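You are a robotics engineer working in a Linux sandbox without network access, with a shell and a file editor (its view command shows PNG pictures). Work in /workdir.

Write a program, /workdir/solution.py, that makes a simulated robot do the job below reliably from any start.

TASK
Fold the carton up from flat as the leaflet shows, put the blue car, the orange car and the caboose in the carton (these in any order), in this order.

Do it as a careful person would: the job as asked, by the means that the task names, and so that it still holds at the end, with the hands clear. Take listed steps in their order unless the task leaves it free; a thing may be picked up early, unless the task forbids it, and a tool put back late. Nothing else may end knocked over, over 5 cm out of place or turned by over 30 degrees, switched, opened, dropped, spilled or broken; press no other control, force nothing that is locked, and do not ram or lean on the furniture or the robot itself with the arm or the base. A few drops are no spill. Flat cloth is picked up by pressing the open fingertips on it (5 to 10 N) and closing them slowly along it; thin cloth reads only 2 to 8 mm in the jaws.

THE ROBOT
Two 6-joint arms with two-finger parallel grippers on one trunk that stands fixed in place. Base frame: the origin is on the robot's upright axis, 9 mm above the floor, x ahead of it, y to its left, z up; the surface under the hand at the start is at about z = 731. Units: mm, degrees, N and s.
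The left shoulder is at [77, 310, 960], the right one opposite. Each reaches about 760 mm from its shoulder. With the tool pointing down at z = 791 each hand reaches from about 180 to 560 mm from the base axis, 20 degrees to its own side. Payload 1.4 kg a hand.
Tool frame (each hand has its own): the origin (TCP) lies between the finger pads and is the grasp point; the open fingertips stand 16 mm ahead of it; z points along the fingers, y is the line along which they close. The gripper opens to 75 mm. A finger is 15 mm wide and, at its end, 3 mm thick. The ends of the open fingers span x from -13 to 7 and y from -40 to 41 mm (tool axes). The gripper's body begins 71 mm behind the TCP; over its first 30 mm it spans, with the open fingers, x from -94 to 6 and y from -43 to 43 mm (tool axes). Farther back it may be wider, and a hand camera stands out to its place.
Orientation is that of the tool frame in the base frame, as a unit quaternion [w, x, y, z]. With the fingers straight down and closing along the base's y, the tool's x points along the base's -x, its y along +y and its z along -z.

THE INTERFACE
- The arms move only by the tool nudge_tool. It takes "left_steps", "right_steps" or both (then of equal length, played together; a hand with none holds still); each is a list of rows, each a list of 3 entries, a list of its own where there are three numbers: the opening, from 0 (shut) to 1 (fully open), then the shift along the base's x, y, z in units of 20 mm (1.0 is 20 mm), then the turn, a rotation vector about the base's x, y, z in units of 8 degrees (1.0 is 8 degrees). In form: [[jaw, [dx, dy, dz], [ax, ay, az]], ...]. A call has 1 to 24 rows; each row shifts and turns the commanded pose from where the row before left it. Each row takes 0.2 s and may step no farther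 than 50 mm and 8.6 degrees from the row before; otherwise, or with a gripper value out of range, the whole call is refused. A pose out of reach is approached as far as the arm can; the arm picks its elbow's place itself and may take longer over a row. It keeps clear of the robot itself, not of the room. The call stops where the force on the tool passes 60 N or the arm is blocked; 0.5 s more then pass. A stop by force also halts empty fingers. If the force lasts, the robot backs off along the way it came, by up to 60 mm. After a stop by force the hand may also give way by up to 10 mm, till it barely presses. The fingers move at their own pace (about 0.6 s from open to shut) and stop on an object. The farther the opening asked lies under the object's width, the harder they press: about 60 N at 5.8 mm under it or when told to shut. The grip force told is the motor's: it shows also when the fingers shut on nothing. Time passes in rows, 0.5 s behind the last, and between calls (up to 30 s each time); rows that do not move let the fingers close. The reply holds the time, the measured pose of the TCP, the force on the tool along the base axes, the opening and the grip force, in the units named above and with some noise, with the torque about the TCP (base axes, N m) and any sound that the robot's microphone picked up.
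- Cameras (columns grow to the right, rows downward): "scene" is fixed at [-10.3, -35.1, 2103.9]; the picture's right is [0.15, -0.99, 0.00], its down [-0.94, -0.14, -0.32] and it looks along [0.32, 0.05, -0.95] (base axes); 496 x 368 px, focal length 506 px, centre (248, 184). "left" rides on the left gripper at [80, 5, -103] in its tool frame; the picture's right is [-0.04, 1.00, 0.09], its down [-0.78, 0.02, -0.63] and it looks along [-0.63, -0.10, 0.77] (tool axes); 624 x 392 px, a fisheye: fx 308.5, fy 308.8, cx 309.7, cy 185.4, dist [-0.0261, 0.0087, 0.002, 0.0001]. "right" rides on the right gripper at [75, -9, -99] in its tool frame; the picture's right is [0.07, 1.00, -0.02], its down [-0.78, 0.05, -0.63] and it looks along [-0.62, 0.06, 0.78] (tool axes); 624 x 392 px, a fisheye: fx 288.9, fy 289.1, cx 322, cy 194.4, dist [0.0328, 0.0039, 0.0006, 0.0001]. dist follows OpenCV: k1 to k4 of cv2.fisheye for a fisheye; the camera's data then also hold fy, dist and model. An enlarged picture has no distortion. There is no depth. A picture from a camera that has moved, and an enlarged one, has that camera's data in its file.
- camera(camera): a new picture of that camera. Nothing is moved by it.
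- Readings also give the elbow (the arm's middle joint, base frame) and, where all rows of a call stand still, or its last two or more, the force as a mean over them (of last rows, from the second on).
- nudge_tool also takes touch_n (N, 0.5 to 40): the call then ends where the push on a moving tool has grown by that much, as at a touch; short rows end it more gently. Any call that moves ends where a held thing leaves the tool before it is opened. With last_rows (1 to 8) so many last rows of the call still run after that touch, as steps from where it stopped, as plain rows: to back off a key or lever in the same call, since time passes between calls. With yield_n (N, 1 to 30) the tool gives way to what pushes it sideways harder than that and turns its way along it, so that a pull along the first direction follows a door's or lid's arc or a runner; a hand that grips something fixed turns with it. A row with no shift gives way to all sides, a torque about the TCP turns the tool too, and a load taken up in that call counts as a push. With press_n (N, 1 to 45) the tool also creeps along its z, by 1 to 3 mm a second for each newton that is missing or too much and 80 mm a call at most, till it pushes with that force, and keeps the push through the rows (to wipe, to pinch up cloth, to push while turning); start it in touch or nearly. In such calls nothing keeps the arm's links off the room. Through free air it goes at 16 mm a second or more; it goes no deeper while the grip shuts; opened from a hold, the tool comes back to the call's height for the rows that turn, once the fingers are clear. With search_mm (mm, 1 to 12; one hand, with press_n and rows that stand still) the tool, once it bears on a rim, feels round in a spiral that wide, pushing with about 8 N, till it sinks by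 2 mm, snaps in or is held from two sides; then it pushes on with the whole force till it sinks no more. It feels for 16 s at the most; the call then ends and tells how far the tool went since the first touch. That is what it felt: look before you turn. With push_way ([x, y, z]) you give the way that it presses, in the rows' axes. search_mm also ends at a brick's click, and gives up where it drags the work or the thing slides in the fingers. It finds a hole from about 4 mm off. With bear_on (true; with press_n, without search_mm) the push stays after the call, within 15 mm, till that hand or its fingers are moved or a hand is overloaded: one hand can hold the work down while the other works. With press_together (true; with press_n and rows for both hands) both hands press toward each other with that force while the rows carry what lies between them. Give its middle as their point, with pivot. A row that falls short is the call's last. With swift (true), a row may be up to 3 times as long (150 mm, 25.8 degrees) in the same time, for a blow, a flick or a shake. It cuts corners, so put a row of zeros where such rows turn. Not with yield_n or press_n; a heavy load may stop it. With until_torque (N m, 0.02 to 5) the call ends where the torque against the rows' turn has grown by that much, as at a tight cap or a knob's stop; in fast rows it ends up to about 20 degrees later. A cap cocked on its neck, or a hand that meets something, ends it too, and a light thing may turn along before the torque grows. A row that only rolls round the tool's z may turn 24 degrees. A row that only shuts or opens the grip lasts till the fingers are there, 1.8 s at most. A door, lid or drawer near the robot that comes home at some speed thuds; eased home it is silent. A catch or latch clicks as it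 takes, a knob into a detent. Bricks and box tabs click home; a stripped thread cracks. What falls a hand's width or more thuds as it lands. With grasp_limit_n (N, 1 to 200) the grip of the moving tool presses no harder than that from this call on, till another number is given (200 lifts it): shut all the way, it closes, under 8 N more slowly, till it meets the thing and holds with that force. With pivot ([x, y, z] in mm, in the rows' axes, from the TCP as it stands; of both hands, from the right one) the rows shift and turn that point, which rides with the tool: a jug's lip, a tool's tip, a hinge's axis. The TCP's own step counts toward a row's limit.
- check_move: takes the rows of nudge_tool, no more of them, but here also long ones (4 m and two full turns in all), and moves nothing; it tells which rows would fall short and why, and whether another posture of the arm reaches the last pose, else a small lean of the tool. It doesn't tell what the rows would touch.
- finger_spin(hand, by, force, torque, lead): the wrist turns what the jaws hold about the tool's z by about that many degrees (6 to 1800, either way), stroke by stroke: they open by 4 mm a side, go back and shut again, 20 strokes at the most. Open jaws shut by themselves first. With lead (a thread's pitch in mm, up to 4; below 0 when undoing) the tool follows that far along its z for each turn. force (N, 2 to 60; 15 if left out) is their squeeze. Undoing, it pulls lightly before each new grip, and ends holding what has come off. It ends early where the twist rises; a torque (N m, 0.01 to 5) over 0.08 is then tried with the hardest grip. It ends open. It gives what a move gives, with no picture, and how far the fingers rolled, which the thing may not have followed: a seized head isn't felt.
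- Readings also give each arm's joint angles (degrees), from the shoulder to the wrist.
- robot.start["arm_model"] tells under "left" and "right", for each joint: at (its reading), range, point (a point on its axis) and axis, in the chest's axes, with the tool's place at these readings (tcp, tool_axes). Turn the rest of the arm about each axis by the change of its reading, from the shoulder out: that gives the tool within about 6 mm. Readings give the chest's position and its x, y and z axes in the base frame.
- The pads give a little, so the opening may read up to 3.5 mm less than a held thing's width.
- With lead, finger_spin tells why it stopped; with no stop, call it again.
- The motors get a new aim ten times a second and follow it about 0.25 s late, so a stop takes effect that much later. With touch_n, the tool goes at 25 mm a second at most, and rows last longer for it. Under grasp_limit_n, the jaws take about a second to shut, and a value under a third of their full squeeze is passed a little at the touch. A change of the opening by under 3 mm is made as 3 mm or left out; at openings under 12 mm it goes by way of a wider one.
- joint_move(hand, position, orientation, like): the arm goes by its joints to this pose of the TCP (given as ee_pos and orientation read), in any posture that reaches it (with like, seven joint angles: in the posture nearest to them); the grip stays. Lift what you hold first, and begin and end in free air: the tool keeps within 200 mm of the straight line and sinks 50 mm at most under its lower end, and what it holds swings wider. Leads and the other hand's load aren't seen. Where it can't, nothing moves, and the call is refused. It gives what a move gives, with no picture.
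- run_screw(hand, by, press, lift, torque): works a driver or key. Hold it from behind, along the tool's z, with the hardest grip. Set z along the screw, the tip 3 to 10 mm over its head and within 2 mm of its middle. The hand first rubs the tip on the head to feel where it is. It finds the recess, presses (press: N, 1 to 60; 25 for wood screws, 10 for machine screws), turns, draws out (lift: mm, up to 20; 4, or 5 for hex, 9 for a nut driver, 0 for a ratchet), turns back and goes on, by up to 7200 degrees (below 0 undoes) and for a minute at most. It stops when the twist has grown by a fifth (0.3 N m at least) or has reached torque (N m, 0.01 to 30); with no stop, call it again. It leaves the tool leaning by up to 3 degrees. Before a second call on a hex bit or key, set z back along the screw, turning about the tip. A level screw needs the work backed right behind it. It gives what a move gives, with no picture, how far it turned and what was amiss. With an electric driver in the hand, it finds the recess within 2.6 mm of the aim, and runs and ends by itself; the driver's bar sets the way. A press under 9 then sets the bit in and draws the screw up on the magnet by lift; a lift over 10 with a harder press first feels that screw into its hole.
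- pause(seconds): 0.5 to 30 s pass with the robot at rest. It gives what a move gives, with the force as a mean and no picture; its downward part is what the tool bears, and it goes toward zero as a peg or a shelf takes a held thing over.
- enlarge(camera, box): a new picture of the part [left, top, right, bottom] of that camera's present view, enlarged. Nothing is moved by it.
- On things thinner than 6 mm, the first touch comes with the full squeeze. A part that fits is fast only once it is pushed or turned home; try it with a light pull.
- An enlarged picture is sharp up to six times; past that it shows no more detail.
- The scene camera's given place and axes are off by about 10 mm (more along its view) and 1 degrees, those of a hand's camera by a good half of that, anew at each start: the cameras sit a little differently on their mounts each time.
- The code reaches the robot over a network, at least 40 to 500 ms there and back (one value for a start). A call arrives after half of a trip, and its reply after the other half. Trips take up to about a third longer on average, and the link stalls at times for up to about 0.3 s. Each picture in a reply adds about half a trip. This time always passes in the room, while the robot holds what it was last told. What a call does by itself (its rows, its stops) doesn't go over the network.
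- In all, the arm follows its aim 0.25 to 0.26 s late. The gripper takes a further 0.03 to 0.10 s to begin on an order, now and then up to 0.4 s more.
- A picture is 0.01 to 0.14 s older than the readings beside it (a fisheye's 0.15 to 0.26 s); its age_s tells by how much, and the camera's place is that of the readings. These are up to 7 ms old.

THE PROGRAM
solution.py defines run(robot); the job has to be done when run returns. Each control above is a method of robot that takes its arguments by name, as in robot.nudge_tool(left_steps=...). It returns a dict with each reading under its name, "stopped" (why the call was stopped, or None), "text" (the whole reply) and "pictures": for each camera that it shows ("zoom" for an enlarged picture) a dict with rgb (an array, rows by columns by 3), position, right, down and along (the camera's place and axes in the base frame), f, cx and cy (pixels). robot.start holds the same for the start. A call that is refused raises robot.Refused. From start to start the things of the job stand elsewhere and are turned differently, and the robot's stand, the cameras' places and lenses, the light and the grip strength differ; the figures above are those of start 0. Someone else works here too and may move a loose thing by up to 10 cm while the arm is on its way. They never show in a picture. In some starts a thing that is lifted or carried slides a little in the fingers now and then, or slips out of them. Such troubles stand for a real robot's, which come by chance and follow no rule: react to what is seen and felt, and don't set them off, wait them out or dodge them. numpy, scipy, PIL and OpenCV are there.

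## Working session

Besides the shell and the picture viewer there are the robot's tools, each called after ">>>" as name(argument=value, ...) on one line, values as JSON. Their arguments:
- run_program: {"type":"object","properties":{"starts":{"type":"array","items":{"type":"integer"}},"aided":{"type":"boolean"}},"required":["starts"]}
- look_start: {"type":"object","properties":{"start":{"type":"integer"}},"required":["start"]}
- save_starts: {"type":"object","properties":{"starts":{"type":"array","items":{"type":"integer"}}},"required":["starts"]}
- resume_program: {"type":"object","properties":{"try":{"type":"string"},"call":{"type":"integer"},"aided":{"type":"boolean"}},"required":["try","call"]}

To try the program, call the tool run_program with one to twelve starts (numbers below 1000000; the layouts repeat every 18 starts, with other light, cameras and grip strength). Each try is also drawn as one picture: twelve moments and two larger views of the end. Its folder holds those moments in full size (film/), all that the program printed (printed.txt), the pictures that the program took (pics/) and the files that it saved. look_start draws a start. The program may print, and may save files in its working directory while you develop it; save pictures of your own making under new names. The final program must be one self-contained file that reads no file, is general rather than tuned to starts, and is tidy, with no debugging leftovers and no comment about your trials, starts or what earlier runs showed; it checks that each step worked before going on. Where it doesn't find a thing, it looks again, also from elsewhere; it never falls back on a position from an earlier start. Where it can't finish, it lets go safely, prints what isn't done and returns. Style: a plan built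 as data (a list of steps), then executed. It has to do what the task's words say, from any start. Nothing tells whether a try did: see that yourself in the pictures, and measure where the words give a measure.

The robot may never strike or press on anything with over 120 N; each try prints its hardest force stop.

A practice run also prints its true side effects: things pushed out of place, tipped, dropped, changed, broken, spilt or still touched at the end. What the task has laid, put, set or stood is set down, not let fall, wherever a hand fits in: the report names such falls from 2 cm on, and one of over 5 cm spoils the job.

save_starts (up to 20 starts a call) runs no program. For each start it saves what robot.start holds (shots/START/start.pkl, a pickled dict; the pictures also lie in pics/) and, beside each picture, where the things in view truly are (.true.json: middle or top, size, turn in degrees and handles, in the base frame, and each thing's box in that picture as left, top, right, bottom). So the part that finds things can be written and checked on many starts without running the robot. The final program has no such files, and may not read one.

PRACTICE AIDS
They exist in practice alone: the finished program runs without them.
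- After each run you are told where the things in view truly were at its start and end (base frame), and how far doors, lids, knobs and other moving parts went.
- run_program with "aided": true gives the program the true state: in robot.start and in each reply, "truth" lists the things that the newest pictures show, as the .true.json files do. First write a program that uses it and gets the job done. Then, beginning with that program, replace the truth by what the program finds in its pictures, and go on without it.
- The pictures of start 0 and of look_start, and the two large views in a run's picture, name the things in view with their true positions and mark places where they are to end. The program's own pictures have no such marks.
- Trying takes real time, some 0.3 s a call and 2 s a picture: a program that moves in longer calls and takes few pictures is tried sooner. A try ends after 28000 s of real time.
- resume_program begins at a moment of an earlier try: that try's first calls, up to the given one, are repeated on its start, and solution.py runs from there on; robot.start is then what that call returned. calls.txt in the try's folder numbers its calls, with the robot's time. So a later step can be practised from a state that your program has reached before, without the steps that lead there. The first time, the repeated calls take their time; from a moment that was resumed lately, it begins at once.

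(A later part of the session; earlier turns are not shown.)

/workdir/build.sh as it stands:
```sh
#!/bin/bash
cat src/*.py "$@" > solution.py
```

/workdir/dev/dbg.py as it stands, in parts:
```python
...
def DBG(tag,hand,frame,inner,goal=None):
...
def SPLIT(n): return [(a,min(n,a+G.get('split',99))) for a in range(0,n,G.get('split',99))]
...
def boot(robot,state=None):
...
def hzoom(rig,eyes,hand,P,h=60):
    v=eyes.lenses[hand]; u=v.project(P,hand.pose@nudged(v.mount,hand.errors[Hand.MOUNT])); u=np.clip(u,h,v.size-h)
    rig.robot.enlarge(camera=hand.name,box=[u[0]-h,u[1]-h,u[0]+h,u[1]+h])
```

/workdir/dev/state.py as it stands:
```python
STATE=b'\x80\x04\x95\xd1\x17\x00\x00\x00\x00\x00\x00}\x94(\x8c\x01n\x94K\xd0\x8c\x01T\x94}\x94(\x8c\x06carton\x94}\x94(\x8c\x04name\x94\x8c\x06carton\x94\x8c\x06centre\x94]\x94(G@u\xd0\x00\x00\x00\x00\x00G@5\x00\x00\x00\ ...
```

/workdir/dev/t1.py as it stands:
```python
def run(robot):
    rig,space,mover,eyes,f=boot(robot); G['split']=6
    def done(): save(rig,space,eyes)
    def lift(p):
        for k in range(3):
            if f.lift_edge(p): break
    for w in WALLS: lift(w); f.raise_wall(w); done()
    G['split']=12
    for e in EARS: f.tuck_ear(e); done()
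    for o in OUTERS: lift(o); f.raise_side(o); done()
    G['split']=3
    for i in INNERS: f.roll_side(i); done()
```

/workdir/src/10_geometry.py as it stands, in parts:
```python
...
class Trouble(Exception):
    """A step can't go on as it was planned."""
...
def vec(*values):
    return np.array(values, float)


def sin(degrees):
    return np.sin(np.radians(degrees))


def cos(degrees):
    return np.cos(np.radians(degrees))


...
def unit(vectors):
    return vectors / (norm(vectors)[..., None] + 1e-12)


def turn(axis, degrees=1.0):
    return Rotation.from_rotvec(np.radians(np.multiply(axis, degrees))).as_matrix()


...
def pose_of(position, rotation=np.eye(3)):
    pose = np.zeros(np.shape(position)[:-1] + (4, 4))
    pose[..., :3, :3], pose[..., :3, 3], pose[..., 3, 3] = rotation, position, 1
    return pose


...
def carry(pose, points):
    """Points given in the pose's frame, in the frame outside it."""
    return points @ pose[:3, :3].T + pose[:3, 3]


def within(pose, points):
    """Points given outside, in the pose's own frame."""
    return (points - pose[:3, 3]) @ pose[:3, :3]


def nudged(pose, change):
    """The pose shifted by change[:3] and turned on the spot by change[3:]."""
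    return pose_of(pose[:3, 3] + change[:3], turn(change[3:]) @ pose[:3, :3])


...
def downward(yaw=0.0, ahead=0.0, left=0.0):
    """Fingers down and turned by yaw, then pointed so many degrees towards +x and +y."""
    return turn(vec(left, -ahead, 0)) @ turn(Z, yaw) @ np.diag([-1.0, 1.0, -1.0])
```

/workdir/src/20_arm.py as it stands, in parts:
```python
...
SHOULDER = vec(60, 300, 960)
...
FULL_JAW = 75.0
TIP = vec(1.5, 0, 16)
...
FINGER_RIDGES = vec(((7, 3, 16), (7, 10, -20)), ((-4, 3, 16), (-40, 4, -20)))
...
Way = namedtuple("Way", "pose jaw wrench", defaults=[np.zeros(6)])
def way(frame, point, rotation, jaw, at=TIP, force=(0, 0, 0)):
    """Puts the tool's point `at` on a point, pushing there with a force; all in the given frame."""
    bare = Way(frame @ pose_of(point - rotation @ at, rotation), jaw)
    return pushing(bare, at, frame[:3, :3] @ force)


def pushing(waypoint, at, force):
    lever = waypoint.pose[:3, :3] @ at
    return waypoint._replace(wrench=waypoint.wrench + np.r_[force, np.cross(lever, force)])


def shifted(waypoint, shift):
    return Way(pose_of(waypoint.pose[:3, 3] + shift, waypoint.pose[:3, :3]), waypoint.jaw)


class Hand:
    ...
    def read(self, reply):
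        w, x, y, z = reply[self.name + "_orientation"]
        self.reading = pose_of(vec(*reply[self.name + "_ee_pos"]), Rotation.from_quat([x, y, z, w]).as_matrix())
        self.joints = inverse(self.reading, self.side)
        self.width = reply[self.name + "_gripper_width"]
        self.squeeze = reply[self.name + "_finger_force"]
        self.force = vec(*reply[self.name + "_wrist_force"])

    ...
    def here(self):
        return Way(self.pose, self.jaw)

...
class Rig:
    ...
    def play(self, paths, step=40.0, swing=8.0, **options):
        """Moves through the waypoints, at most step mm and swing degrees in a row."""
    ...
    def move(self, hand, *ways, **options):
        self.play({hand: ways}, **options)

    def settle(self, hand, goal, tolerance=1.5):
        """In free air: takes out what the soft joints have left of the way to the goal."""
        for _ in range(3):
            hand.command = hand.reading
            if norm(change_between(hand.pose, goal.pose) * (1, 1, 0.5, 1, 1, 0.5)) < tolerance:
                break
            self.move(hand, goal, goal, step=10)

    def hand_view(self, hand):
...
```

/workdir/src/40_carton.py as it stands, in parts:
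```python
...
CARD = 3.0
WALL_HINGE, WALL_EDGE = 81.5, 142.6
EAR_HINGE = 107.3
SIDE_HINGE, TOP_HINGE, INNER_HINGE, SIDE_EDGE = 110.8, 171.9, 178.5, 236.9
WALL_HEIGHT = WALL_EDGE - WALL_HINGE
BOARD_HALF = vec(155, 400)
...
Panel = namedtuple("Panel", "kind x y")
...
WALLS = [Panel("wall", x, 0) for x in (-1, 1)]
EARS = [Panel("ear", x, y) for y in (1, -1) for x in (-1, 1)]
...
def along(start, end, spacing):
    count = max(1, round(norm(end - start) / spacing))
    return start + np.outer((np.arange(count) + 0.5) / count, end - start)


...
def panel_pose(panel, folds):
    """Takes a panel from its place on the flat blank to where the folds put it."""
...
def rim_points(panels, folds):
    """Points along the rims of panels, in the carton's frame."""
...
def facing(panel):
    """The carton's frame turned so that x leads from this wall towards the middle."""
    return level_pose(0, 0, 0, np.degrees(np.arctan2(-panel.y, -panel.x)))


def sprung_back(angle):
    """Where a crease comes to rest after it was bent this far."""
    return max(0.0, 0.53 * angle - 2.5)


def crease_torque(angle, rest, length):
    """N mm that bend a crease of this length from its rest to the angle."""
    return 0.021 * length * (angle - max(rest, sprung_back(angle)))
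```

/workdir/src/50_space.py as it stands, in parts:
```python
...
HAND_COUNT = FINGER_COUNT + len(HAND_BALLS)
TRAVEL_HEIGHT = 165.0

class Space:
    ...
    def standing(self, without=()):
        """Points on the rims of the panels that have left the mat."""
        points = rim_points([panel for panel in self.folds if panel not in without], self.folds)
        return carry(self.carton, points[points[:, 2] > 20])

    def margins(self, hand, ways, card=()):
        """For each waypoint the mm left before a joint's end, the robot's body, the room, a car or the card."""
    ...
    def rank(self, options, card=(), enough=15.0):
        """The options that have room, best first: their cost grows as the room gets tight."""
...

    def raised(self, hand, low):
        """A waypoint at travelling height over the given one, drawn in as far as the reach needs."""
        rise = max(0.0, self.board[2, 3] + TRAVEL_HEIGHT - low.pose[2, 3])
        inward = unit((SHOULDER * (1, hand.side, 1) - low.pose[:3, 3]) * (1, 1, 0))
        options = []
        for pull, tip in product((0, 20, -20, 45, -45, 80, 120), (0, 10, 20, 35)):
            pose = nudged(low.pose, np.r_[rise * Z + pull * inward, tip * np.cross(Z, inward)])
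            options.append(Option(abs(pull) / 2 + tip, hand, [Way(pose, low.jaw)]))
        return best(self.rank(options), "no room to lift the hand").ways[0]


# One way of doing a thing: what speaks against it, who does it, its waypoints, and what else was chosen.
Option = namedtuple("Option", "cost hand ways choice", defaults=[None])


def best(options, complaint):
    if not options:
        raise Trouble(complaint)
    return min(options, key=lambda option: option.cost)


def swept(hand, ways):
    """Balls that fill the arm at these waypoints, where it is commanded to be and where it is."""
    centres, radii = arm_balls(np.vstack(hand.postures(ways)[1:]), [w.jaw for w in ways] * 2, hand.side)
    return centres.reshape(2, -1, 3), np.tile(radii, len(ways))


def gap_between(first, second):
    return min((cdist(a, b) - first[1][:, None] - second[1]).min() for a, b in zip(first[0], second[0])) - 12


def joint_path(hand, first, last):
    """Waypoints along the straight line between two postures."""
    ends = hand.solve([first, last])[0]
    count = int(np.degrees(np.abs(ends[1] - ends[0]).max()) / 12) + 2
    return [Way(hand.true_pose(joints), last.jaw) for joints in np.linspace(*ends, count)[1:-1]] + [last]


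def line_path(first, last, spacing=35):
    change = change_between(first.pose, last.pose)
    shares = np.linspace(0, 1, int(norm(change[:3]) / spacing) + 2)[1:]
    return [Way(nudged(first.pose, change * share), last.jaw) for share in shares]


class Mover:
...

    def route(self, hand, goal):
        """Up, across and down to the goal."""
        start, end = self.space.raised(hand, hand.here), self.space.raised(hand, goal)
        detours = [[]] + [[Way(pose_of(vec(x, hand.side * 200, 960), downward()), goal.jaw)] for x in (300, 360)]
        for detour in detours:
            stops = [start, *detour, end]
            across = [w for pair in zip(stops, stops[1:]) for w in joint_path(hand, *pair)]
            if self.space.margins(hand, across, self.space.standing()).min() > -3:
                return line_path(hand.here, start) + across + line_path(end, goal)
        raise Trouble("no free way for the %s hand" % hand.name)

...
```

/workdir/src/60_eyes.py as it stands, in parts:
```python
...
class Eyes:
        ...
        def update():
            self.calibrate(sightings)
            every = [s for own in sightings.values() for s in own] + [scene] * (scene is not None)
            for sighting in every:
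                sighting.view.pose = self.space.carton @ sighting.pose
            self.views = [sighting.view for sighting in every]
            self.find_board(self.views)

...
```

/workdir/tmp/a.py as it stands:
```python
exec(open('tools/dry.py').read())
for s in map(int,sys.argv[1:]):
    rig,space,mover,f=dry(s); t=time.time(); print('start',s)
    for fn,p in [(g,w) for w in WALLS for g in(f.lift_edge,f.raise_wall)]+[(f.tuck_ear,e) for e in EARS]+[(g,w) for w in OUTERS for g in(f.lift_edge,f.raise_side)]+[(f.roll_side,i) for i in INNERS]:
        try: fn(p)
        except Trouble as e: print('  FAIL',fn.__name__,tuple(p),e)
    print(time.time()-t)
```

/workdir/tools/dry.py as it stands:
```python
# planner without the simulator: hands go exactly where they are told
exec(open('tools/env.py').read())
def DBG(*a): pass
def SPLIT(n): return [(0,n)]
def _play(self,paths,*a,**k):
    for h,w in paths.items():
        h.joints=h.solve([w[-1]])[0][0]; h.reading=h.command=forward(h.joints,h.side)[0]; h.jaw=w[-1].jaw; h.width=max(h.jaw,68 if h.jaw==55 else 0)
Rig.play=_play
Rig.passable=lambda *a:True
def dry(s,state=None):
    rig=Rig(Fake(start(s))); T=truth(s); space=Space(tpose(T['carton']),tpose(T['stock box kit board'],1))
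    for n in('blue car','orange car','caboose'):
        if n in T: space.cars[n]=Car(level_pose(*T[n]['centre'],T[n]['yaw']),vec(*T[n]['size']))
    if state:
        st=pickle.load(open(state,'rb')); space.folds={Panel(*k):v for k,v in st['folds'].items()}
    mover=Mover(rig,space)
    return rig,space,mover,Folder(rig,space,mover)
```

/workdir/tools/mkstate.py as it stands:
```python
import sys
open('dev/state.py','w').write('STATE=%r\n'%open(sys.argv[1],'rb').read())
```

```bash
cd /workdir; python3 - <<'E'
p='src/50_space.py'; s=open(p).read()
a=s.index("    def raised("); b=s.index("# One way of doing")
s=s[:a]+'''    def raised(self, hand, low):
        """Waypoints at travelling height over the given one, drawn aside as far as the reach needs; best first."""
        top = max([self.board[2, 3] + 60, *self.standing()[:, 2]])
        rise = max(0.0, top + HEADROOM - low.pose[2, 3])
        inward = unit((SHOULDER * (1, hand.side, 1) - low.pose[:3, 3]) * (1, 1, 0))
        options = []
        for pull, away, tip in product((0, 20, -20, 45, -45, 80, 120), (0, 50), (0, 10, 20, 35)):
            shift = rise * Z + pull * inward + away * hand.side * Y
            pose = nudged(low.pose, np.r_[shift, tip * np.cross(Z, inward)])
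            options.append(Option(abs(pull) / 2 + away / 6 + tip, hand, [Way(pose, low.jaw)]))
        return [option.ways[0] for option in self.rank(options)]


'''+s[b:]
s=s.replace("TRAVEL_HEIGHT = 165.0","HEADROOM = 65.0")
a=s.index("    def route("); 
s=s[:a]+'''    def route(self, hand, goal, other=None):
        """Up, across and down to the goal, past the other hand if that is to stay; None if there is no way."""
        space = self.space
        card, balls = space.standing(), other and swept(other, [other.here])
        detours = [[]] + [[Way(pose_of(vec(x, hand.side * y, 960), downward()), goal.jaw)]
                          for y, x in product((120, 220, 320), (360, 300))]
        for detour, start, end in product(detours, space.raised(hand, hand.here)[:2], space.raised(hand, goal)[:2]):
            stops = [start, *detour, end]
            across = [w for pair in zip(stops, stops[1:]) for w in joint_path(hand, *pair)]
            path = line_path(hand.here, start) + across + line_path(end, goal)
            if space.margins(hand, across, card).min() > -3 and not (other and gap_between(swept(hand, path), balls) < -4):
                return path
        return None

    def make_room(self, hand, balls):
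        """Takes the hand out of the way of the other arm's balls, if it is in their way."""
        if gap_between(swept(hand, [hand.here]), balls) > 10:
            return
        rests = [Option(-y / 10 + abs(x - 270) / 10, hand, [Way(pose_of(vec(x, hand.side * y, 950), downward()), hand.jaw)])
                 for x, y in product((230, 270, 320), range(180, 501, 20))]
        for rest in self.space.rank(rests)[:12]:
            if gap_between(swept(hand, rest.ways), balls) > 0:
                if path := self.route(hand, rest.ways[0], self.rig.other(hand)):
                    return self.rig.move(hand, *path)
        raise Trouble("the %s hand can't get out of the way" % hand.name)

    def travel(self, hand, goal, then=(), settle=True, other_stays=False):
        """Goes to the goal, with the other hand clear of the way there and of the waypoints that follow."""
        other = self.rig.other(hand)
        path = self.route(hand, goal, other if other_stays else None)
        if not path:
            raise Trouble("no free way for the %s hand" % hand.name)
        if not other_stays:
            self.make_room(other, swept(hand, path + list(then)))
        self.rig.move(hand, *path)
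        if settle:
            self.rig.settle(hand, goal)


'''
open(p,'w').write(s)
E
cat > src/70_folding.py <<'E'
# ---------------------------------------------------------------- folding

HOLD_FORCE = 30.0


def pad(rotation, jaw, inner):
    """The lowest point of the pad that lies towards (inner = 1) or away from (-1) the frame's +x."""
    return TIP + vec(-5.5 * np.tanh(8 * rotation[2, 0]), inner * np.sign(rotation[0, 1]) * jaw / 2, 0)


def across_crease(yaw, lean, tilt=0.0):
    """Jaws closing along the frame's x, leaning along the crease, the hand tilted inwards over it."""
    return turn(Y, tilt) @ turn(X, lean) @ downward(yaw)


def ray(angle):
    """Along a panel that has been folded this far, in the frame that faces it."""
    return vec(-cos(angle), 0, sin(angle))


def with_ears(wall):
    return [wall] + [ear for ear in EARS if ear.x == wall.x]


class Folder:
    """Bends the carton's creases."""

    def __init__(self, rig, space, mover):
        self.rig, self.space, self.mover = rig, space, mover

    def stances(self, places, tilts=(0,)):
        """Hands, places along a crease and turns of the tool to choose from."""
        return product(self.rig.hands, places, (90, -90), range(-40, 41, 10), tilts)

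    def pinches(self, panel, angle=32):
        """Ways to stand the open fingers astride a flat panel's edge and the crease next to it."""
        space = self.space
        frame = space.carton @ facing(panel)
        edge, width, span = (WALL_EDGE, 90, 67) if panel.x else (SIDE_EDGE, 12, 57)
        options = []
        for hand, y, yaw, lean, tilt in self.stances(np.linspace(-width, width, 7), [-2.5]):
            rotation, jaw = across_crease(yaw, lean, tilt), span + 8
            pin = pad(rotation, jaw, 1)
            landed = way(frame, vec(-edge - 8, y, 0), rotation, jaw, pad(rotation, jaw, -1))
            tilted = way(frame, within(frame, carry(landed.pose, pin)), turn(Y, angle) @ rotation, span, pin, -HOLD_FORCE * Z)
            rim = BOARD_HALF[0] - abs(within(space.board, carry(frame, vec(-edge, y, 0)))[0])
            cost = abs(lean) / 2 + abs(y) / 15 + np.interp(rim, (-25, -8, 8, 18), (15, 60, 60, 0))
            options.append(Option(cost, hand, [shifted(landed, 12 * Z), landed, tilted], angle))
        return space.rank(options, space.standing([panel]))

    def lift_edge(self, panel):
        """One fingertip pins the card while the other squeezes the panel's edge; tilting the hand prises it up."""
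        rig, frame = self.rig, self.space.carton @ facing(panel)
        _, hand, (hover, landed, tilted), angle = best(self.pinches(panel), "no room at the edge")
        shut = tilted.jaw - 15

        def pressing(waypoint, hook_force):
            rotation = frame[:3, :3].T @ waypoint.pose[:3, :3]
            pinned = pushing(waypoint._replace(jaw=shut), pad(rotation, tilted.jaw, 1), -HOLD_FORCE * Z)
            return pushing(pinned, pad(rotation, tilted.jaw, -1), hook_force * Z)

        self.mover.travel(hand, hover, [landed, tilted])
        rig.move(hand, landed, pushing(landed, TIP, -18 * Z), step=4)
        DBG('land', hand, frame, -1)
        astride = shifted(hand.here, 3 * frame[:3, 0])
        rig.move(hand, pressing(astride, -5)._replace(jaw=landed.jaw), *[pressing(astride, f) for f in (-5, -4, -3, -2, -2)],
                 grasp_limit_n=12)
        DBG('close', hand, frame, -1)
        rotation = frame[:3, :3].T @ hand.pose[:3, :3]
        pin = pad(rotation, hand.width + 3, 1)
        pivot = within(frame, carry(hand.pose, pin))
        rig.move(hand, *[pressing(way(frame, pivot, turn(Y, tilt) @ rotation, shut, pin), 3)
                         for tilt in np.r_[1, np.linspace(3, angle, 6)]])
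        DBG('tilt', hand, frame, -1)
        held = hand.width > shut + 3
        free = shifted(hand.here, 5 * Z)._replace(jaw=landed.jaw)
        rig.move(hand, free, free, shifted(free, 30 * Z), grasp_limit_n=200)
        DBG('rel', hand, frame, -1)
        if held:
            self.space.folds[panel] = 11 if panel.x else 5
        return held

    def pins(self, hand, card):
        """Ways for a hand to press the floor down, clear of the given card points."""
        options = []
        for x, y, yaw, ahead, left in product(
                (-40, -15, 15, 40), (-25, 0, 25, 50, 75), (-60, -30, 0, 30, 60), (-10, 0, 12, 24, 36), (0, 12, 24, 36)):
            rotation = downward(yaw, ahead, -hand.side * left)
            pressed = way(self.space.carton, vec(x, hand.side * y, CARD), rotation, 0, force=-HOLD_FORCE * Z)
            options.append(Option(np.hypot(ahead, left) / 2 + np.hypot(x, y) / 10 + abs(yaw) / 30, hand, [pressed]))
        return [option._replace(ways=[shifted(option.ways[0], rise * Z) for rise in (12, 0)] + option.ways)
                for option in self.space.rank(options, card, enough=10)]

    def clamps(self, hand, wall, card):
        """Ways for a hand to hold a wall upright between its fingers and press the floor down at its foot."""
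        frame, options = self.space.carton @ facing(wall), []
        for y, yaw, lean in product(range(-75, 76, 15), (90, -90), range(-40, 41, 10)):
            rotation = across_crease(yaw, lean)
            ways = [way(frame, vec(-WALL_HINGE - out, y, z), rotation, jaw) for out, z, jaw in (
                (14, 85, FULL_JAW), (14, 14, FULL_JAW), (9, 14, 45), (4, 14, 20), (0, 14, 6), (0, 12, 6), (0, CARD, 6))]
            options.append(Option(abs(lean) / 2 + abs(y) / 20, hand, ways + [pushing(ways[-1], TIP, -HOLD_FORCE * Z)]))
        return self.space.rank(options, card, enough=10)

    def team(self, options, *kinds):
        """The best of the options that leaves the other hand room for a hold of each kind, and those holds."""
        holds = {hand: [kind(self.rig.other(hand)) for kind in kinds] for hand in {option.hand for option in options}}
        teams = []
        for work in options[:60]:
            if teams and work.cost > best(teams, "").cost:
                break
            balls, chosen = swept(work.hand, work.ways[::2]), []
            for own in holds[work.hand]:
                fitting = []
                for hold in own:
                    if fitting and hold.cost > best(fitting, "").cost:
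                        break
                    gap = gap_between(balls, swept(hold.hand, [hold.ways[0], hold.ways[-1]]))
                    if gap > 0:
                        fitting.append(hold._replace(cost=hold.cost + max(0, 12 - gap)))
                chosen += sorted(fitting, key=lambda hold: hold.cost)[:1]
            if len(chosen) == len(kinds):
                teams.append(Option(work.cost + sum(hold.cost for hold in chosen), None, None, (work, *chosen)))
        for o in best(teams, "no room for both hands").choice: print('  team', o.hand.name, o.choice, '%.0f' % o.cost, within(self.space.carton, carry(o.ways[-1].pose, TIP)))
        return best(teams, "no room for both hands").choice

    def take_hold(self, hold, other_stays=False):
        """Lands the holding hand and presses from where it has come to rest."""
        hand = hold.hand
        self.mover.travel(hand, hold.ways[0], hold.ways, other_stays=other_stays)
        self.rig.move(hand, *hold.ways[1:-1], pushing(hold.ways[-2], TIP, -14 * Z), step=10)
        DBG('hold', hand, self.space.carton, 0)
        return pushing(hand.here, TIP, -HOLD_FORCE * Z)

    def let_go(self, hold):
        loose = shifted(hold.hand.here, 8 * Z)
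        self.rig.move(hold.hand, loose, loose._replace(jaw=hold.ways[0].jaw), hold.ways[0], step=20)

    def against(self, holder, pinned, worker, ways, **pace):
        """Plays the worker's waypoints while the holder pushes the other way."""
        counter = [pushing(pinned, TIP, -0.7 * w.wrench[:3] * (1, 1, 0)) for w in ways]
        for a, b in SPLIT(len(ways)):
            self.rig.play({worker: ways[a:b], holder: counter[a:b]}, **pace)
            DBG('w%d' % b, worker, self.space.carton, 0, ways[b - 1])

    def with_pin(self, options, moving, **pace):
        """Plays the best of the options while the other hand pins the floor, clear of the moving card."""
        card = np.vstack([self.space.standing()] + [carry(self.space.carton, points) for points in moving])
        work, hold = self.team(options, lambda hand: self.pins(hand, card))
        pinned = self.take_hold(hold)
        self.mover.travel(work.hand, work.ways[0], other_stays=True)
        self.against(hold.hand, pinned, work.hand, work.ways, **pace)
        self.let_go(hold)

    def raise_wall(self, wall, farthest=152):
        """A pad takes the lifted edge and sweeps the wall far past upright, since it springs back."""
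        space = self.space
        frame, start = space.carton @ facing(wall), space.folds[wall]
        angles = np.linspace(start, farthest, 13)
        options = []
        for hand, y, yaw, lean, tilt in self.stances((-90, -60, 0, 60, 90), (-20, -10, 0)):
            rotation, crease = across_crease(yaw, lean, tilt), vec(-WALL_HINGE, y, CARD / 2)

            def reach(angle, jaw, force=np.zeros(3), gap=0.0):
                depth = np.interp(angle, (40, 80), (min(17, WALL_HEIGHT * sin(start) - 2), 17))
                point = crease + WALL_HEIGHT * ray(angle) - depth * ray(max(angle, 90 + tilt)) - gap * X
                return way(frame, point - CARD / 2 * sin(angle) * X, rotation, jaw, pad(rotation, jaw, -1), force)

            ways = [shifted(reach(start, FULL_JAW, gap=9), 15 * Z), reach(start, FULL_JAW, -3 * Z, gap=9)]
            for angle in angles:
                bend = crease_torque(angle, start, 2 * EAR_HINGE) / (WALL_HEIGHT if angle < 90 + tilt else 44)
                force = bend * ray(angle + 90) - np.interp(angle, (35, 70), (6, 1)) * ray(angle)
                ways.append(reach(angle, np.interp(angle, (30, 90), (FULL_JAW, 34)), force))
            ways += [ways[-1]] + [reach(angle, 34) for angle in (125, 95, 60)]
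            ways.append(shifted(ways[-1], 35 * Z))
            options.append(Option(abs(lean) / 2 + (tilt + 20) / 3 + abs(y) / 30, hand, ways, (y, yaw, lean, tilt)))
        moving = [rim_points(with_ears(wall), {**space.folds, wall: angle}) for angle in angles[-5:]]
        self.with_pin(space.rank(options, space.standing(with_ears(wall))), moving, step=8)
        space.folds[wall] = sprung_back(farthest - 15)

    def tuck_ear(self, ear, farthest=142):
        """The shut fingers sweep an ear in and on, so that it springs back to nearly square."""
        space, wall = self.space, Panel("wall", ear.x, 0)
        folds = {**space.folds, wall: min(space.folds[wall], 70)}
        start, touch = folds[ear], vec(ear.x * 118, ear.y * 153, CARD / 2)
        angles = np.r_[start - 22, np.linspace(start, farthest, 10), 110, 80, 50]
        plates = [space.carton @ panel_pose(ear, {**folds, ear: angle}) for angle in angles]
        pushes = [0] + [crease_torque(angle, start, 56) / 46 + 0.5 for angle in angles[1:-3]] + [0] * 3
        ridges = np.vstack([along(tip, root, 2) for tip, root in FINGER_RIDGES])
        ridges = np.vstack([ridges, ridges * (1, -1, 1)]) - TIP
        options = []
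        for hand, yaw, ahead, left in product(
                self.rig.hands, range(-120, 121, 30), (-20, -10, 0, 12, 24, 36), (-24, -12, 0, 12, 24)):
            rotation = space.carton[:3, :3] @ downward(yaw, ahead, left)
            ways, overhang = [], []
            for plate, push in zip(plates, pushes):
                local = plate[:3, :3].T @ rotation
                finger = ridges @ local.T
                lead = finger[finger[:, 0] * ear.x < 20, 2].max()
                ways.append(way(plate, touch - (lead + CARD / 2) * Z, local, 0, force=push * Z))
                overhang.append(lead)
            ways = [shifted(ways[0], 35 * Z), *ways, shifted(ways[-1], 35 * Z)]
            cost = np.hypot(ahead, left) / 3 + max(overhang[4:]) / 2 + overhang[-4]
            options.append(Option(cost, hand, ways, (yaw, ahead, left)))
        moving = [rim_points([ear], {**folds, ear: angle}) for angle in (90, 115, farthest + 5)]
        self.with_pin(space.rank(options, space.standing([ear]), enough=8), moving, step=10)
        space.folds[ear] = sprung_back(farthest)

    def side_way(self, frame, y, rotation, upright, roll, jaw, inner, reach=47.0, effort=1.0):
        """A fingertip on the side flap, with the outer wall so far up and the inner wall so far rolled."""
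        top = vec(-SIDE_HINGE, y, CARD / 2) + WALL_HEIGHT * ray(upright)
        heading, steepest = upright + roll, np.degrees(np.arctan2(-rotation[2, 2], rotation[0, 2]))
        edge = top + 6.6 * ray(upright + roll / 2) + 58.4 * ray(heading) - CARD / 2 * ray(heading + 90)
        point = edge - (65 - reach) * ray(max(heading, steepest))
        push = np.interp(heading, (0, 40, 90, 160), (0.5, 1.5, 2.2, 3.2)) * effort
        force = push * ray(np.interp(heading, (0, 90, 160, 225, 270), (90, 180, 230, 285, 360)))
        force -= np.interp(heading, (40, 80), (4, 0)) * effort * ray(upright + roll / 2)
        at = pad(rotation, jaw + np.interp(heading, (90, 180), (10, 0)) * (inner > 0), inner)
        return way(frame, point, rotation, jaw, at, force)

    def raise_side(self, outer):
        """A pad takes the lifted side flap, slides down to the outer wall and pushes that past upright."""
        space, inner = self.space, Panel("inner", 0, outer.y)
        frame, start = space.carton @ facing(outer), vec(space.folds[outer], space.folds[inner])
        height = WALL_HEIGHT * sin(start[0]) + 62 * sin(start.sum())
        options = []
        for hand, y, yaw, lean, tilt in self.stances((-66, -10, 0, 10, 66), (-20, -10, 0)):
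            rotation = across_crease(yaw, lean, tilt)
            ways = [self.side_way(frame, y, rotation, *shape, FULL_JAW, -1,
                                  np.interp(shape.sum(), (35, 80), (65 - min(30, height), 35)))
                    for shape in np.linspace(start, (42, 40), 7)]
            outside = pushing(shifted(ways[0], -9 * frame[:3, 0]), TIP, -6 * Z)
            ways[0] = pushing(ways[0], TIP, -3 * Z)
            ways += [way(frame, vec(-SIDE_HINGE - out, y, z), rotation, 65, pad(rotation, 65, -1), push * X) for out, z, push in (
                (35, 68, 2.5), (18, 60, 3), (0, 54, 4), (-12, 50, 5), (-22, 47, 6), (-22, 47, 6), (10, 58, 0), (55, 66, 0))]
            ways = [shifted(outside, 15 * Z), outside, *ways, shifted(ways[-1], 60 * Z - 10 * frame[:3, 0])]
            options.append(Option(abs(lean) / 2 + (tilt + 20) / 2 + abs(y) / 6, hand, ways, (y, yaw, lean, tilt)))
        flaps = [outer, inner] + [ear for ear in EARS if ear.y == outer.y]
        moving = [rim_points([outer, inner], {**space.folds, outer: angle, inner: 40}) for angle in (90, 115)]
        self.with_pin(space.rank(options, space.standing(flaps)), moving, step=10)
        space.folds[outer], space.folds[inner] = sprung_back(110), 22

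    def roll_side(self, inner):
        """One finger rolls the inner wall over and down while the other backs the outer wall; the jaws click it home.

        The ear of a wall that leans out would prop the inner wall up, so the other hand holds
        one wall upright till the inner wall lies level over its ear, and then the other wall.
        """
        space, outer = self.space, Panel("outer", 0, inner.y)
        frame, start = space.carton @ facing(outer), vec(space.folds[outer] - 8, space.folds[inner])
        options = []
        for hand, y, yaw, lean, tilt in self.stances((-25, 0, 25), (-15, -5)):
            rotation = across_crease(yaw, lean, tilt)
            over = [self.side_way(frame, y, rotation, *shape, 14, 1) for shape in np.linspace(start, (90, 55), 6)]
            outside = shifted(over[0], -20 * frame[:3, 0])
            over = [shifted(outside, 30 * Z), outside, *over]
            over += [self.side_way(frame, y, rotation, 90, roll, jaw, 1) for roll, jaw in ((60, 40), (68, 68), (78, 68), (88, 62))]
            down = [self.side_way(frame, y, across_crease(yaw, lean, np.interp(roll, (120, 170), (tilt, 0))),
                                  90, roll, 14 + 50 * sin(roll), 1, effort=roll < 160) for roll in range(100, 181, 10)]
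            down += [down[-1]._replace(jaw=5)] * 5 + [down[-1]._replace(jaw=30)] * 2
            down.append(shifted(down[-1], 65 * Z))
            options.append(Option(abs(lean) / 2 + (tilt + 15) / 2 + abs(y) / 5, hand, over + down, len(over)))
        flaps = [outer, inner] + [ear for ear in EARS if ear.y == inner.y]
        moving = carry(space.carton, np.vstack([rim_points([outer, inner], {outer: 95, inner: roll}) for roll in range(40, 160, 20)]))
        work, first, second = self.team(space.rank(options, space.standing(flaps), enough=8), *[
            lambda hand, wall=wall: self.clamps(hand, wall, np.vstack([space.standing([wall]), moving])) for wall in WALLS])
        pinned = self.take_hold(first)
        self.mover.travel(work.hand, work.ways[0], other_stays=True)
        self.against(first.hand, pinned, work.hand, work.ways[:work.choice], step=10)
        self.let_go(first)
        pinned = self.take_hold(second, other_stays=True)
        self.against(second.hand, pinned, work.hand, work.ways[work.choice:], step=10, grasp_limit_n=25)
        self.let_go(second)
        space.folds.update({panel: 90 for panel in flaps + WALLS})
        space.folds[inner] = 180


E
sed -i 's/    for o in OUTERS: lift(o);/    for o in OUTERS: lift(Panel("inner",0,o.y)); G["split"]=5;/; s/G\[.split.\]=6/G["split"]=16/' dev/t1.py
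sed -i 's/\[(g,w) for w in OUTERS for g in(f.lift_edge,f.raise_side)\]/[g for w in OUTERS for g in((f.lift_edge,Panel("inner",0,w.y)),(f.raise_side,w))]/' tmp/a.py
sed -i 's/68 if h.jaw==55 else 0/h.jaw+12 if h.jaw in(52,42) else 0/' tools/dry.py
./build.sh dev/dbg.py dev/t1.py; python3 tmp/a.py 0
```

```text
start 0
  team right (-90, 90, 0, -10) 6 [-94.3 -90.   79.2]
  team left None 8 [40. 75.  3.]
  team right (90, 90, -30, -20) 18 [ 93.8 -85.2  85.3]
  team left None 4 [-15.  -0.   3.]
  team left (90, 0, -12) 14 [-68.1 145.6  80.2]
  team right None 2 [-15.  -0.   3.]
  team left (60, 12, 0) 16 [ 71.5 149.9  79. ]
  team right None 5 [ 15. -50.   3.]
  team right (-60, 0, 12) 14 [ -67.9 -145.3   80.3]
  team left None 2 [15. -0.  3.]
  team right (-60, 0, 12) 11 [  66.7 -143.8   80.7]
  team left None 4 [-15.  25.   3.]
  team right (0, -90, 0, -20) 0 [  -0.  -145.3  137.1]
  team left None 6 [-15.  50.   3.]
  team left (0, 90, 0, -20) 0 [  0.  145.3 137.1]
  team right None 6 [-15. -50.   3.]
  team left 12 0 [ -0.  109.7  87.2]
  team right None 19 [-81.5 -60.    3. ]
  team right None 21 [ 81.5 -75.    3. ]
  team right 12 0 [  -0.  -109.7   87.2]
  team left None 4 [-81.5  75.    3. ]
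  team left None 9 [81.5 75.   3. ]
35.58471870422363
```

```bash
cd /workdir && ls runs/033_start0/*.pkl | sort -V | head -2; python3 tools/mkstate.py $(ls runs/033_start0/*.pkl | sort -V | head -1); sed -i 's/boot(robot)/boot(robot,globals().get("STATE"))/' dev/t1.py; ./build.sh dev/dbg.py dev/state.py dev/t1.py
```

```text
runs/033_start0/state_37.pkl
runs/033_start0/state_76.pkl
```

>>> resume_program(try="033_start0", call=37, aided=true)

```text
start 0: the program ran to its end; ended at 568 s after 218 calls; force stops 0; side effects: none; picture: runs/034_start0/film.png
truly, at the start (base frame, mm): carton middle [407.0, 32.0, 741.0], turned -93.0 degrees; blue car middle [557.0, -308.0, 764.0], turned -135.0 degrees; carton inside top [411.0, 32.0, 743.0], turned -93.0 degrees; orange car middle [407.0, -367.0, 762.0], turned 41.0 degrees; caboose middle [376.0, 389.0, 768.0], turned -83.0 degrees; carton right front ear middle [288.0, -106.0, 741.0], turned to -0.0 degrees (shut 90.0, open 0.0); carton right wall top middle [397.0, -143.0, 741.0], turned to 0.0 degrees (shut 90.0, open 0.0); carton right inner wall middle [395.0, -177.0, 741.0], turned to 0.0 degrees (shut 90.0, open 0.0); carton right outer wall middle [399.0, -109.0, 741.0], turned to 0.0 degrees (shut 90.0, open 0.0); carton front wall middle [295.0, 38.0, 741.0], turned to -0.0 degrees (shut 90.0, open 0.0); carton left inner wall middle [419.0, 240.0, 741.0], turned to 0.0 degrees (shut 90.0, open 0.0); carton right back ear middle [509.0, -119.0, 741.0], turned to -0.0 degrees (shut 90.0, open 0.0); stock box kit board middle [403.0, 30.0, 735.0], turned -82.0 degrees; carton left front ear middle [305.0, 183.0, 741.0], turned to -0.0 degrees (shut 90.0, open 0.0); carton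 left wall top middle [417.0, 207.0, 741.0], turned to -0.0 degrees (shut 90.0, open 0.0); carton left outer wall middle [415.0, 173.0, 741.0], turned to 0.0 degrees (shut 90.0, open 0.0)
truly, at the end (base frame, mm): carton middle [404.0, 35.0, 741.0], turned -93.0 degrees; blue car middle [557.0, -308.0, 764.0], turned -135.0 degrees; carton inside top [408.0, 35.0, 743.0], turned -93.0 degrees; orange car middle [407.0, -367.0, 762.0], turned 41.0 degrees; caboose middle [376.0, 389.0, 768.0], turned -83.0 degrees; carton left back ear middle [472.0, 154.0, 782.0], turned to 66.1 degrees (shut 90.0, open 0.0); carton right front ear middle [338.0, -85.0, 780.0], turned to 63.5 degrees (shut 90.0, open 0.0); carton back wall middle [498.0, 31.0, 770.0], turned to 67.1 degrees (shut 90.0, open 0.0); carton right outer wall middle [397.0, -106.0, 741.0], turned to 0.0 degrees (shut 90.0, open 0.0); carton right back ear middle [487.0, -114.0, 770.0], turned to 5.2 degrees (shut 90.0, open 0.0); carton right wall top middle [395.0, -140.0, 742.0], turned to 2.0 degrees (shut 90.0, open 0.0); carton right inner wall middle [394.0, -169.0, 756.0], turned to 26.6 degrees (shut 90.0, open 0.0); carton left inner wall middle [413.0, 207.0, 793.0], turned to 63.9 degrees (shut 90.0, open 0.0); carton left outer wall middle [411.0, 175.0, 751.0], turned to 17.6 degrees (shut 90.0, open 0.0); stock box kit board middle [402.0, 31.0, 735.0], turned -82.0 degrees; carton left wall top middle [413.0, 207.0, 762.0], turned to 13.4 degrees (shut 90.0, open 0.0)
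truly, parts that move: carton right front ear turns from 90 (shut) to 0 (open) degrees: -0 at the start, -3.3 to 127.4 on the way, 63.5 at the end; carton right wall top turns from 90 (shut) to 0 (open) degrees: 0 at the start, -1.9 to 10 on the way, 2 at the end; carton right inner wall turns from 90 (shut) to 0 (open) degrees: 0 at the start, 0 to 34.9 on the way, 26.6 at the end; carton right outer wall turns from 90 (shut) to 0 (open) degrees: 0 at the start, -0.1 to 1 on the way, 0 at the end; carton front wall turns from 90 (shut) to 0 (open) degrees: -0 at the start, -0 to 136.8 on the way, 70.6 at the end; carton left inner wall turns from 90 (shut) to 0 (open) degrees: 0 at the start, 0 to 117.7 on the way, 63.9 at the end; carton right back ear turns from 90 (shut) to 0 (open) degrees: -0 at the start, -3 to 8.3 on the way, 5.2 at the end; carton left front ear turns from 90 (shut) to 0 (open) degrees: -0 at the start, -3.3 to 151.2 on the way, 77.4 at the end
] lbe=80 liw=31
190 rel l [-229.7   -6.1   60.8] w65 g0 F [ 1  3 -2] lbe=81 liw=7 lwt=-1 c=(402, 30, 742, -99)
  team left (0, 90, 0, -20) 0 [ -0.  145.3 137.1]
  team right None 6 [-15. -50.   3.]
195 hold r [-14.8 -54.    0.5] w0 g46 F [1 0 8] bw=53 c=(402, 30, 741, -99)
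200 w5 l [-3.6 -3.2 -3. ] w75 g0 F [ 1  3 -4] lbe=63 liw=19 low=9 lwt=6
201 w10 l [-4.3  4.2  0.3] w65 g2 F [-1  4  3] lbe=64 liw=20 low=53 lwt=9
202 w15 l [-6.4  0.8  3.6] w65 g1 F [-5  7  5] bw=51 fw=59 lbe=128 lfe=141 liw=12 low=108 lwt=2
203 w18 l [-0.4  0.3 -4.2] w65 g0 F [ 1  0 -4] fw=58 lfe=77 low=53
  team left 12 0 [ -0.  109.7  87.2]
  team right None 21 [-81.5 -75.    3. ]
  team right None 21 [ 81.5 -75.    3. ]
210 hold r [-82.1 -83.    1.8] w6 g2 F [-4 -2  8] bw=52 fw=85 lbe=67 lfe=83 low=48 c=(409, 36, 741, -94)
214 w3 l [-2.3 -0.2  2.5] w14 g0 F [-5  1  1] lfe=84 low=54 lwt=3
215 w6 l [-2.9 -0.8  0.2] w14 g0 F [-2  2 -2] lbe=88 lfe=89 liw=13 low=85 lwt=4
216 w9 l [-2.5  0.7  5.1] w40 g0 F [-1  0  6] lbe=105 lfe=106 liw=33 low=92 lwt=19
217 w12 l [-2.8 -3.4  7.8] w62 g1 F [-1  1  9] lbe=116 lfe=108 liw=50 lwt=23
223 hold r [ 80.7 -79.5  -1.3] w6 g1 F [0 0 3] bw=86 fw=77 lbe=90 lfe=92 liw=56 low=90 c=(410, 36, 741, -94)
224 w3 l [-2.4 -4.3  7.3] w58 g1 F [0 0 9] fw=78 lfe=91 liw=87 lwt=16
225 w6 l [-2.  -6.9 11.7] w46 g15 F [ 0 -1 19] fw=79 lfe=90 liw=102 low=89
226 w9 l [ -2.2 -11.6  13.5] w40 g19 F [ 1 -1 19] bw=87 fw=80 liw=108 lwt=20
227 w12 l [-2.1 -8.3 10.3] w32 g17 F [-3  0 16] fw=81 liw=113 lwt=26
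228 w15 l [-1.7 -7.1  5.2] w30 g7 F [ 6 -3  6] fw=82 liw=118 low=90 lwt=30
229 w17 l [ 0.3  0.6 -2.6] w29 g0 F [ 1  0 -4] lbe=87 lfe=82 liw=73 low=69 lwt=15
  team right 12 0 [  -0.  -109.7   87.2]
  team left None 4 [-81.5  75.    3. ]
  team left None 9 [81.5 75.   3. ]
236 hold l [-84.4  74.3   2.1] w39 g0 F [-4  3  7] bw=67 fw=70 lbe=72 lfe=77 liw=65 low=53 lwt=14
239 w3 r [0.3 4.3 2.7] w15 g0 F [-7 -3  0] fw=84 lbe=68 lfe=82 low=46
240 w6 r [1.6 7.4 1.8] w15 g0 F [-7 -4  0] 
241 w9 r [-2.5  5.7 -0.3] w40 g0 F [4 3 0] 
242 w12 r [-2.5  1.7 -0.5] w61 g0 F [-7 -3  2] 
248 hold l [72.8 80.3 -0.8] w30 g1 F [ 5 -2  7] bw=79 fw=71 lbe=70 lfe=77 liw=64 low=32 c=(405, 35, 741, -93)
249 w3 r [-2.6 -0.9 -0.2] w57 g0 F [-1 -1  3] bw=90 lbe=66 low=4 lwt=13
250 w6 r [ 0.8 -3.8 -1.1] w41 g0 F [-7 -4  2] 
251 w9 r [1.2 4.5 1.7] w15 g0 F [-1 -1  1] 
252 w12 r [0.9 3.9 1.5] w6 g0 F [-7 -4  1] 
253 w15 r [0.8 4.  1.7] w30 g0 F [-6 -5  2] 
254 w17 r [-0.2  4.8 -1.5] w30 g0 F [ 7  3 -2]
```

```bash
cd /workdir; head -c -2900 runs/034_start0/printed.txt
```

```text
46 land l [-154.6    3.    -0. ] w75 g0 F [ 1 -2 14] c=(407, 32, 741, -93)
47 close l [-145.7    5.1   -1.9] w61 g13 F [ 1 -3 24] 
48 tilt l [-128.9    5.6   26.5] w52 g0 F [ 2 -3 24] fw=7 c=(408, 32, 742, -93)
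49 rel l [-139.1    5.9   66.1] w75 g0 F [-1 -1 -3] c=(408, 32, 741, -93)
54 land l [-153.8    0.9   -0.3] w75 g0 F [ 4 -4 17] 
55 close l [-145.9    2.2   -2.6] w60 g10 F [ 3 -3 28] 
56 tilt l [-134.3    3.1   27.8] w57 g12 F [ 0 -2 28] fw=38
57 rel l [-143.4    2.1   62.1] w75 g0 F [ 0  0 -2] fw=10
  team left (90, -90, 0, -10) 7 [-94.3  90.   79.2]
  team right None 8 [ 40. -75.   3.]
63 hold r [ 38.3 -78.4  -1.2] w0 g45 F [-7 -5  9] 
67 w16 l [-3.8  1.5  1.9] w35 g1 F [-8  2 11] fw=137 lfe=-3 rfe=-3 c=(411, 33, 741, -95)
68 w20 l [ 2.8 -2.5 -0.9] w34 g0 F [ 0  1 -4] fw=70 lfe=-1 rfe=-1
74 land r [-142.4   65.5   -7.6] w74 g0 F [-3 -3 15] 
75 close r [-137.9   67.9  -14.5] w73 g9 F [ 4  2 28] 
76 tilt r [-110.3   69.1   12.9] w53 g0 F [ 1  1 27] 
77 rel r [-120.1   68.2   53.2] w75 g0 F [ 0  1 -3] 
83 land r [-145.2   67.8   -6.7] w75 g0 F [6 3 9] 
84 close r [-140.3   70.4  -11.1] w63 g9 F [ 1  0 24] 
85 tilt r [-127.2   68.4   19.8] w60 g8 F [-1 -1 25] bw=33
86 rel r [-138.2   67.7   60.6] w75 g0 F [ 0  0 -3] bw=10 c=(410, 33, 741, -95)
  team right (90, -90, -10, 0) 15 [ 96.3 -85.2  76.9]
  team left None 10 [-40.  75.   3.]
91 hold l [-42.9  79.4   1.1] w0 g41 F [ 2 -2  8] 
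97 w16 r [-2.2 -2.2 -0.7] w35 g1 F [ 5  1 11] bw=136 lbe=-3 rbe=-3 c=(403, 30, 741, -98)
98 w20 r [-2.6 -1.4 -5.9] w34 g0 F [ 0  0 -3] bw=70 lbe=-1 rbe=-1
  team left (90, 0, -12) 14 [-68.1 145.6  80.2]
  team right None 2 [-15.   0.   3.]
104 hold r [-16.8  -4.2  -0.6] w0 g42 F [-6 -6 12] 
110 w12 l [-9. -0. -1.] w0 g42 F [ 5  0 -2] fw=62 lfe=151
111 w16 l [-0.3  0.4 -1.9] w0 g42 F [ 0  0 -4] lfe=76
  team left (60, 12, 0) 16 [ 71.5 149.9  79. ]
  team right None 5 [ 15. -50.   3.]
117 hold r [ 14.2 -51.8  -0.5] w0 g42 F [-7 -6  7] 
123 w12 l [ 1.6 -2.1  3.5] w0 g41 F [-9  4  1] bw=62 lbe=127
124 w16 l [-1.9  2.9 -3. ] w0 g41 F [ 1 -1 -3] lbe=64
  team right (-60, 0, 12) 14 [ -67.9 -145.3   80.3]
  team left None 2 [15. -0.  3.]
131 hold l [11.8  2.9  0.5] w0 g41 F [ 4 -2 12] 
137 w12 r [-8.7 -0.8  3.1] w0 g42 F [-3 -3  2] fw=63 rfe=127
138 w16 r [-1.   2.1  0. ] w0 g42 F [ 0  1 -4] rfe=64
  team right (-60, 0, 12) 11 [  66.7 -143.8   80.7]
  team left None 4 [-15.  25.   3.]
144 hold l [-16.7  29.7   1.4] w0 g41 F [-6  3  6] 
150 w12 r [12.7  3.5  3.9] w0 g42 F [-6 -4  1] bw=88 lbe=63 rbe=8 c=(403, 31, 741, -98)
151 w16 r [2.9 2.3 0. ] w0 g42 F [ 1  0 -3] bw=71 c=(403, 31, 741, -99)
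157 land r [-248.9    4.7   -1.7] w65 g0 F [-1  5 13] 
158 close r [-244.9    6.8   -4. ] w58 g15 F [ 1 -2 26] c=(403, 30, 741, -99)
159 tilt r [-225.     4.7   20.1] w44 g0 F [ 2 -1 27] bw=59 rbe=5 riw=2 rwt=-2 c=(402, 30, 741, -98)
160 rel r [-235.     1.7   55.8] w65 g0 F [ 1 -1 -2] bw=58 riw=4 c=(402, 31, 741, -98)
166 land r [-246.9    6.3   -2.6] w65 g1 F [ 1 -3 15] rwt=-1
167 close r [-244.7    9.3   -5. ] w62 g10 F [ 1 -3 28] c=(402, 30, 741, -98)
168 tilt r [-233.8    8.    27.4] w59 g14 F [ 0 -2 30] riw=35 rwt=0
169 rel r [-236.6    8.1   57.9] w65 g0 F [ 0 -1 -3] riw=12
  team right (0, -90, 0, -20) 0 [  -0.  -145.3  137.1]
  team left None 6 [-15.  50.   3.]
173 hold l [-16.6  52.7   0.4] w0 g41 F [-4  2 12] 
178 w5 r [ 0.2  2.8
```

```bash
cd /workdir && sed -n '/^178/,/^190/p' runs/034_start0/printed.txt; ls runs/034_start0/film runs/034_start0/*.pkl | tr '\n' ' '; sed -n '224,229p' runs/034_start0/calls.txt
```

```text
178 w5 r [ 0.2  2.8 -2.7] w75 g0 F [ 0 -3 -7] riw=34 row=1 rwt=10
179 w10 r [-2.1  5.2  4.4] w65 g0 F [-6 -3  1] riw=27 row=0 rwt=2
180 w15 r [ 1.1 15.2  7.6] w65 g0 F [-6 -5  3] bw=51
181 w18 r [ 1.5  1.4 -2.7] w65 g0 F [ 1  1 -3] 
187 land l [-246.1   -5.7   -2.9] w65 g0 F [ 1  4 10] 
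188 close l [-237.7   -5.8   -5.3] w55 g12 F [ 0  1 26] c=(402, 31, 741, -98)
189 tilt l [-226.4   -6.3   23.8] w54 g11 F [ 1  0 29] lbe=80 liw=31
190 rel l [-229.7   -6.1   60.8] w65 g0 F [ 1  3 -2] lbe=81 liw=7 lwt=-1 c=(402, 30, 742, -99)
runs/034_start0/state_112.pkl runs/034_start0/state_125.pkl runs/034_start0/state_139.pkl runs/034_start0/state_152.pkl runs/034_start0/state_182.pkl runs/034_start0/state_204.pkl runs/034_start0/state_230.pkl runs/034_start0/state_255.pkl runs/034_start0/state_40.pkl runs/034_start0/state_69.pkl runs/034_start0/state_99.pkl  runs/034_start0/film: 00_0s.png 01_33s.png 02_53s.png 03_69s.png 04_127s.png 05_160s.png 06_205s.png 07_246s.png 08_312s.png 09_392s.png 10_462s.png 11_568s.png 224 504.0 s nudge_tool
225 505.5 s nudge_tool
226 506.7 s nudge_tool
227 508.1 s nudge_tool
228 509.8 s nudge_tool
229 512.0 s nudge_tool
```

View /workdir/runs/034_start0/film.png

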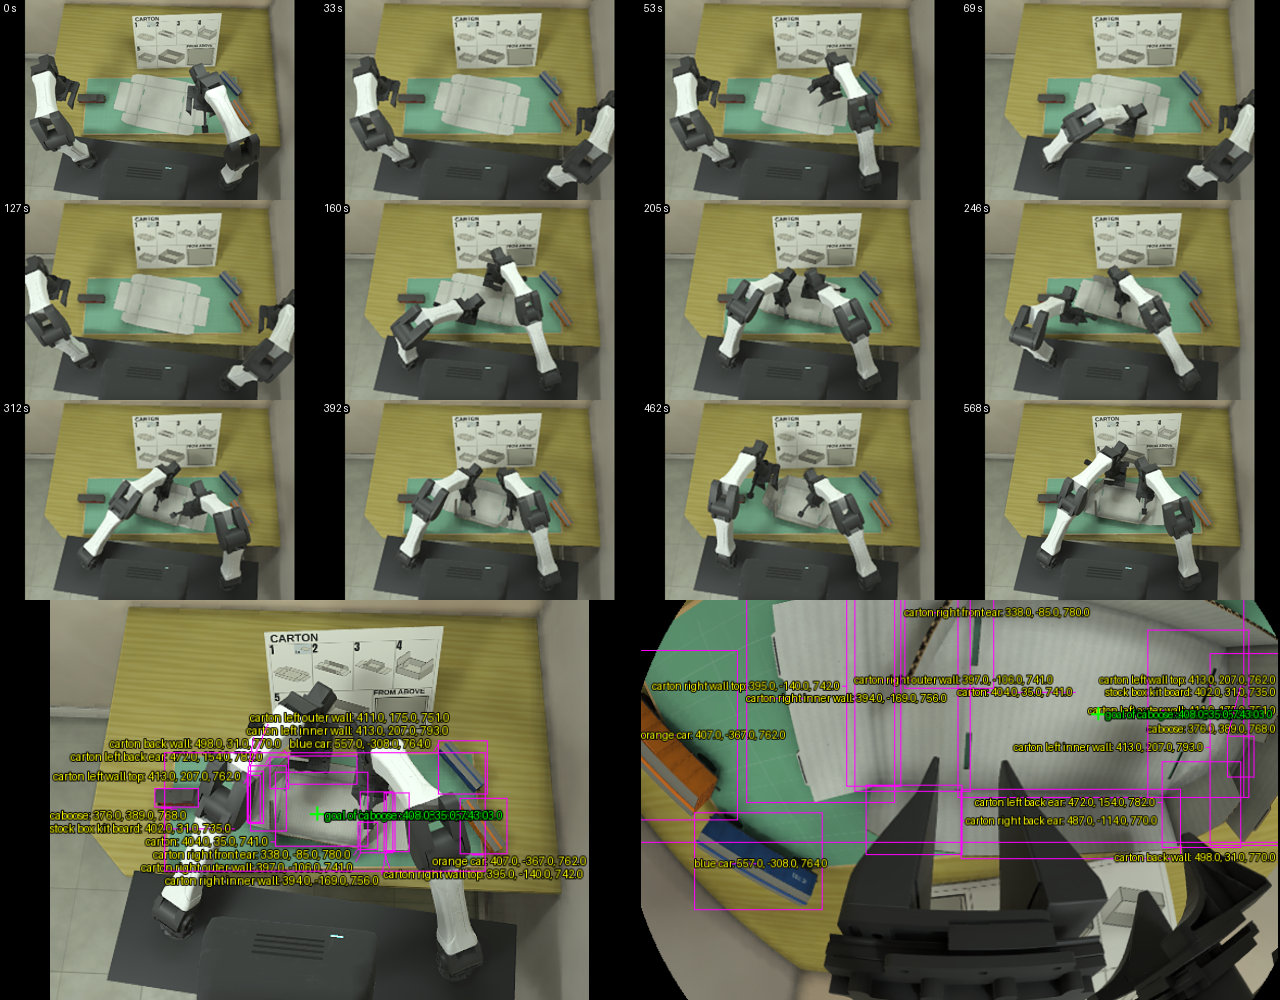

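```bash
cd /workdir && python3 tools/mkstate.py runs/034_start0/state_204.pkl; cat > dev/t3.py <<'E'
def run(robot):
    rig,space,mover,eyes,f=boot(robot,STATE); h=rig.left
    for lim in (25,25,25,25,40,40,60):
        r=rig.robot.nudge_tool(left_steps=[[3/75,[0,0,0],[0,0,0]]]*10,grasp_limit_n=lim); h.read(r); DBG('sq',h,space.carton,0)
        if 'click' in r['text']: break
    hzoom(rig,eyes,h,carry(space.carton,vec(0,100,30)),150)
    h.command=h.reading
    rig.move(h,*[h.here._replace(jaw=40)]*3); DBG('open',h,space.carton,0)
    rig.move(h,shifted(h.here,90*Z)); DBG('up',h,space.carton,0); rig.hand_view(h); rig.hand_view(rig.right)
E
./build.sh dev/dbg.py dev/state.py dev/t3.py
```

```text
(no output)
```

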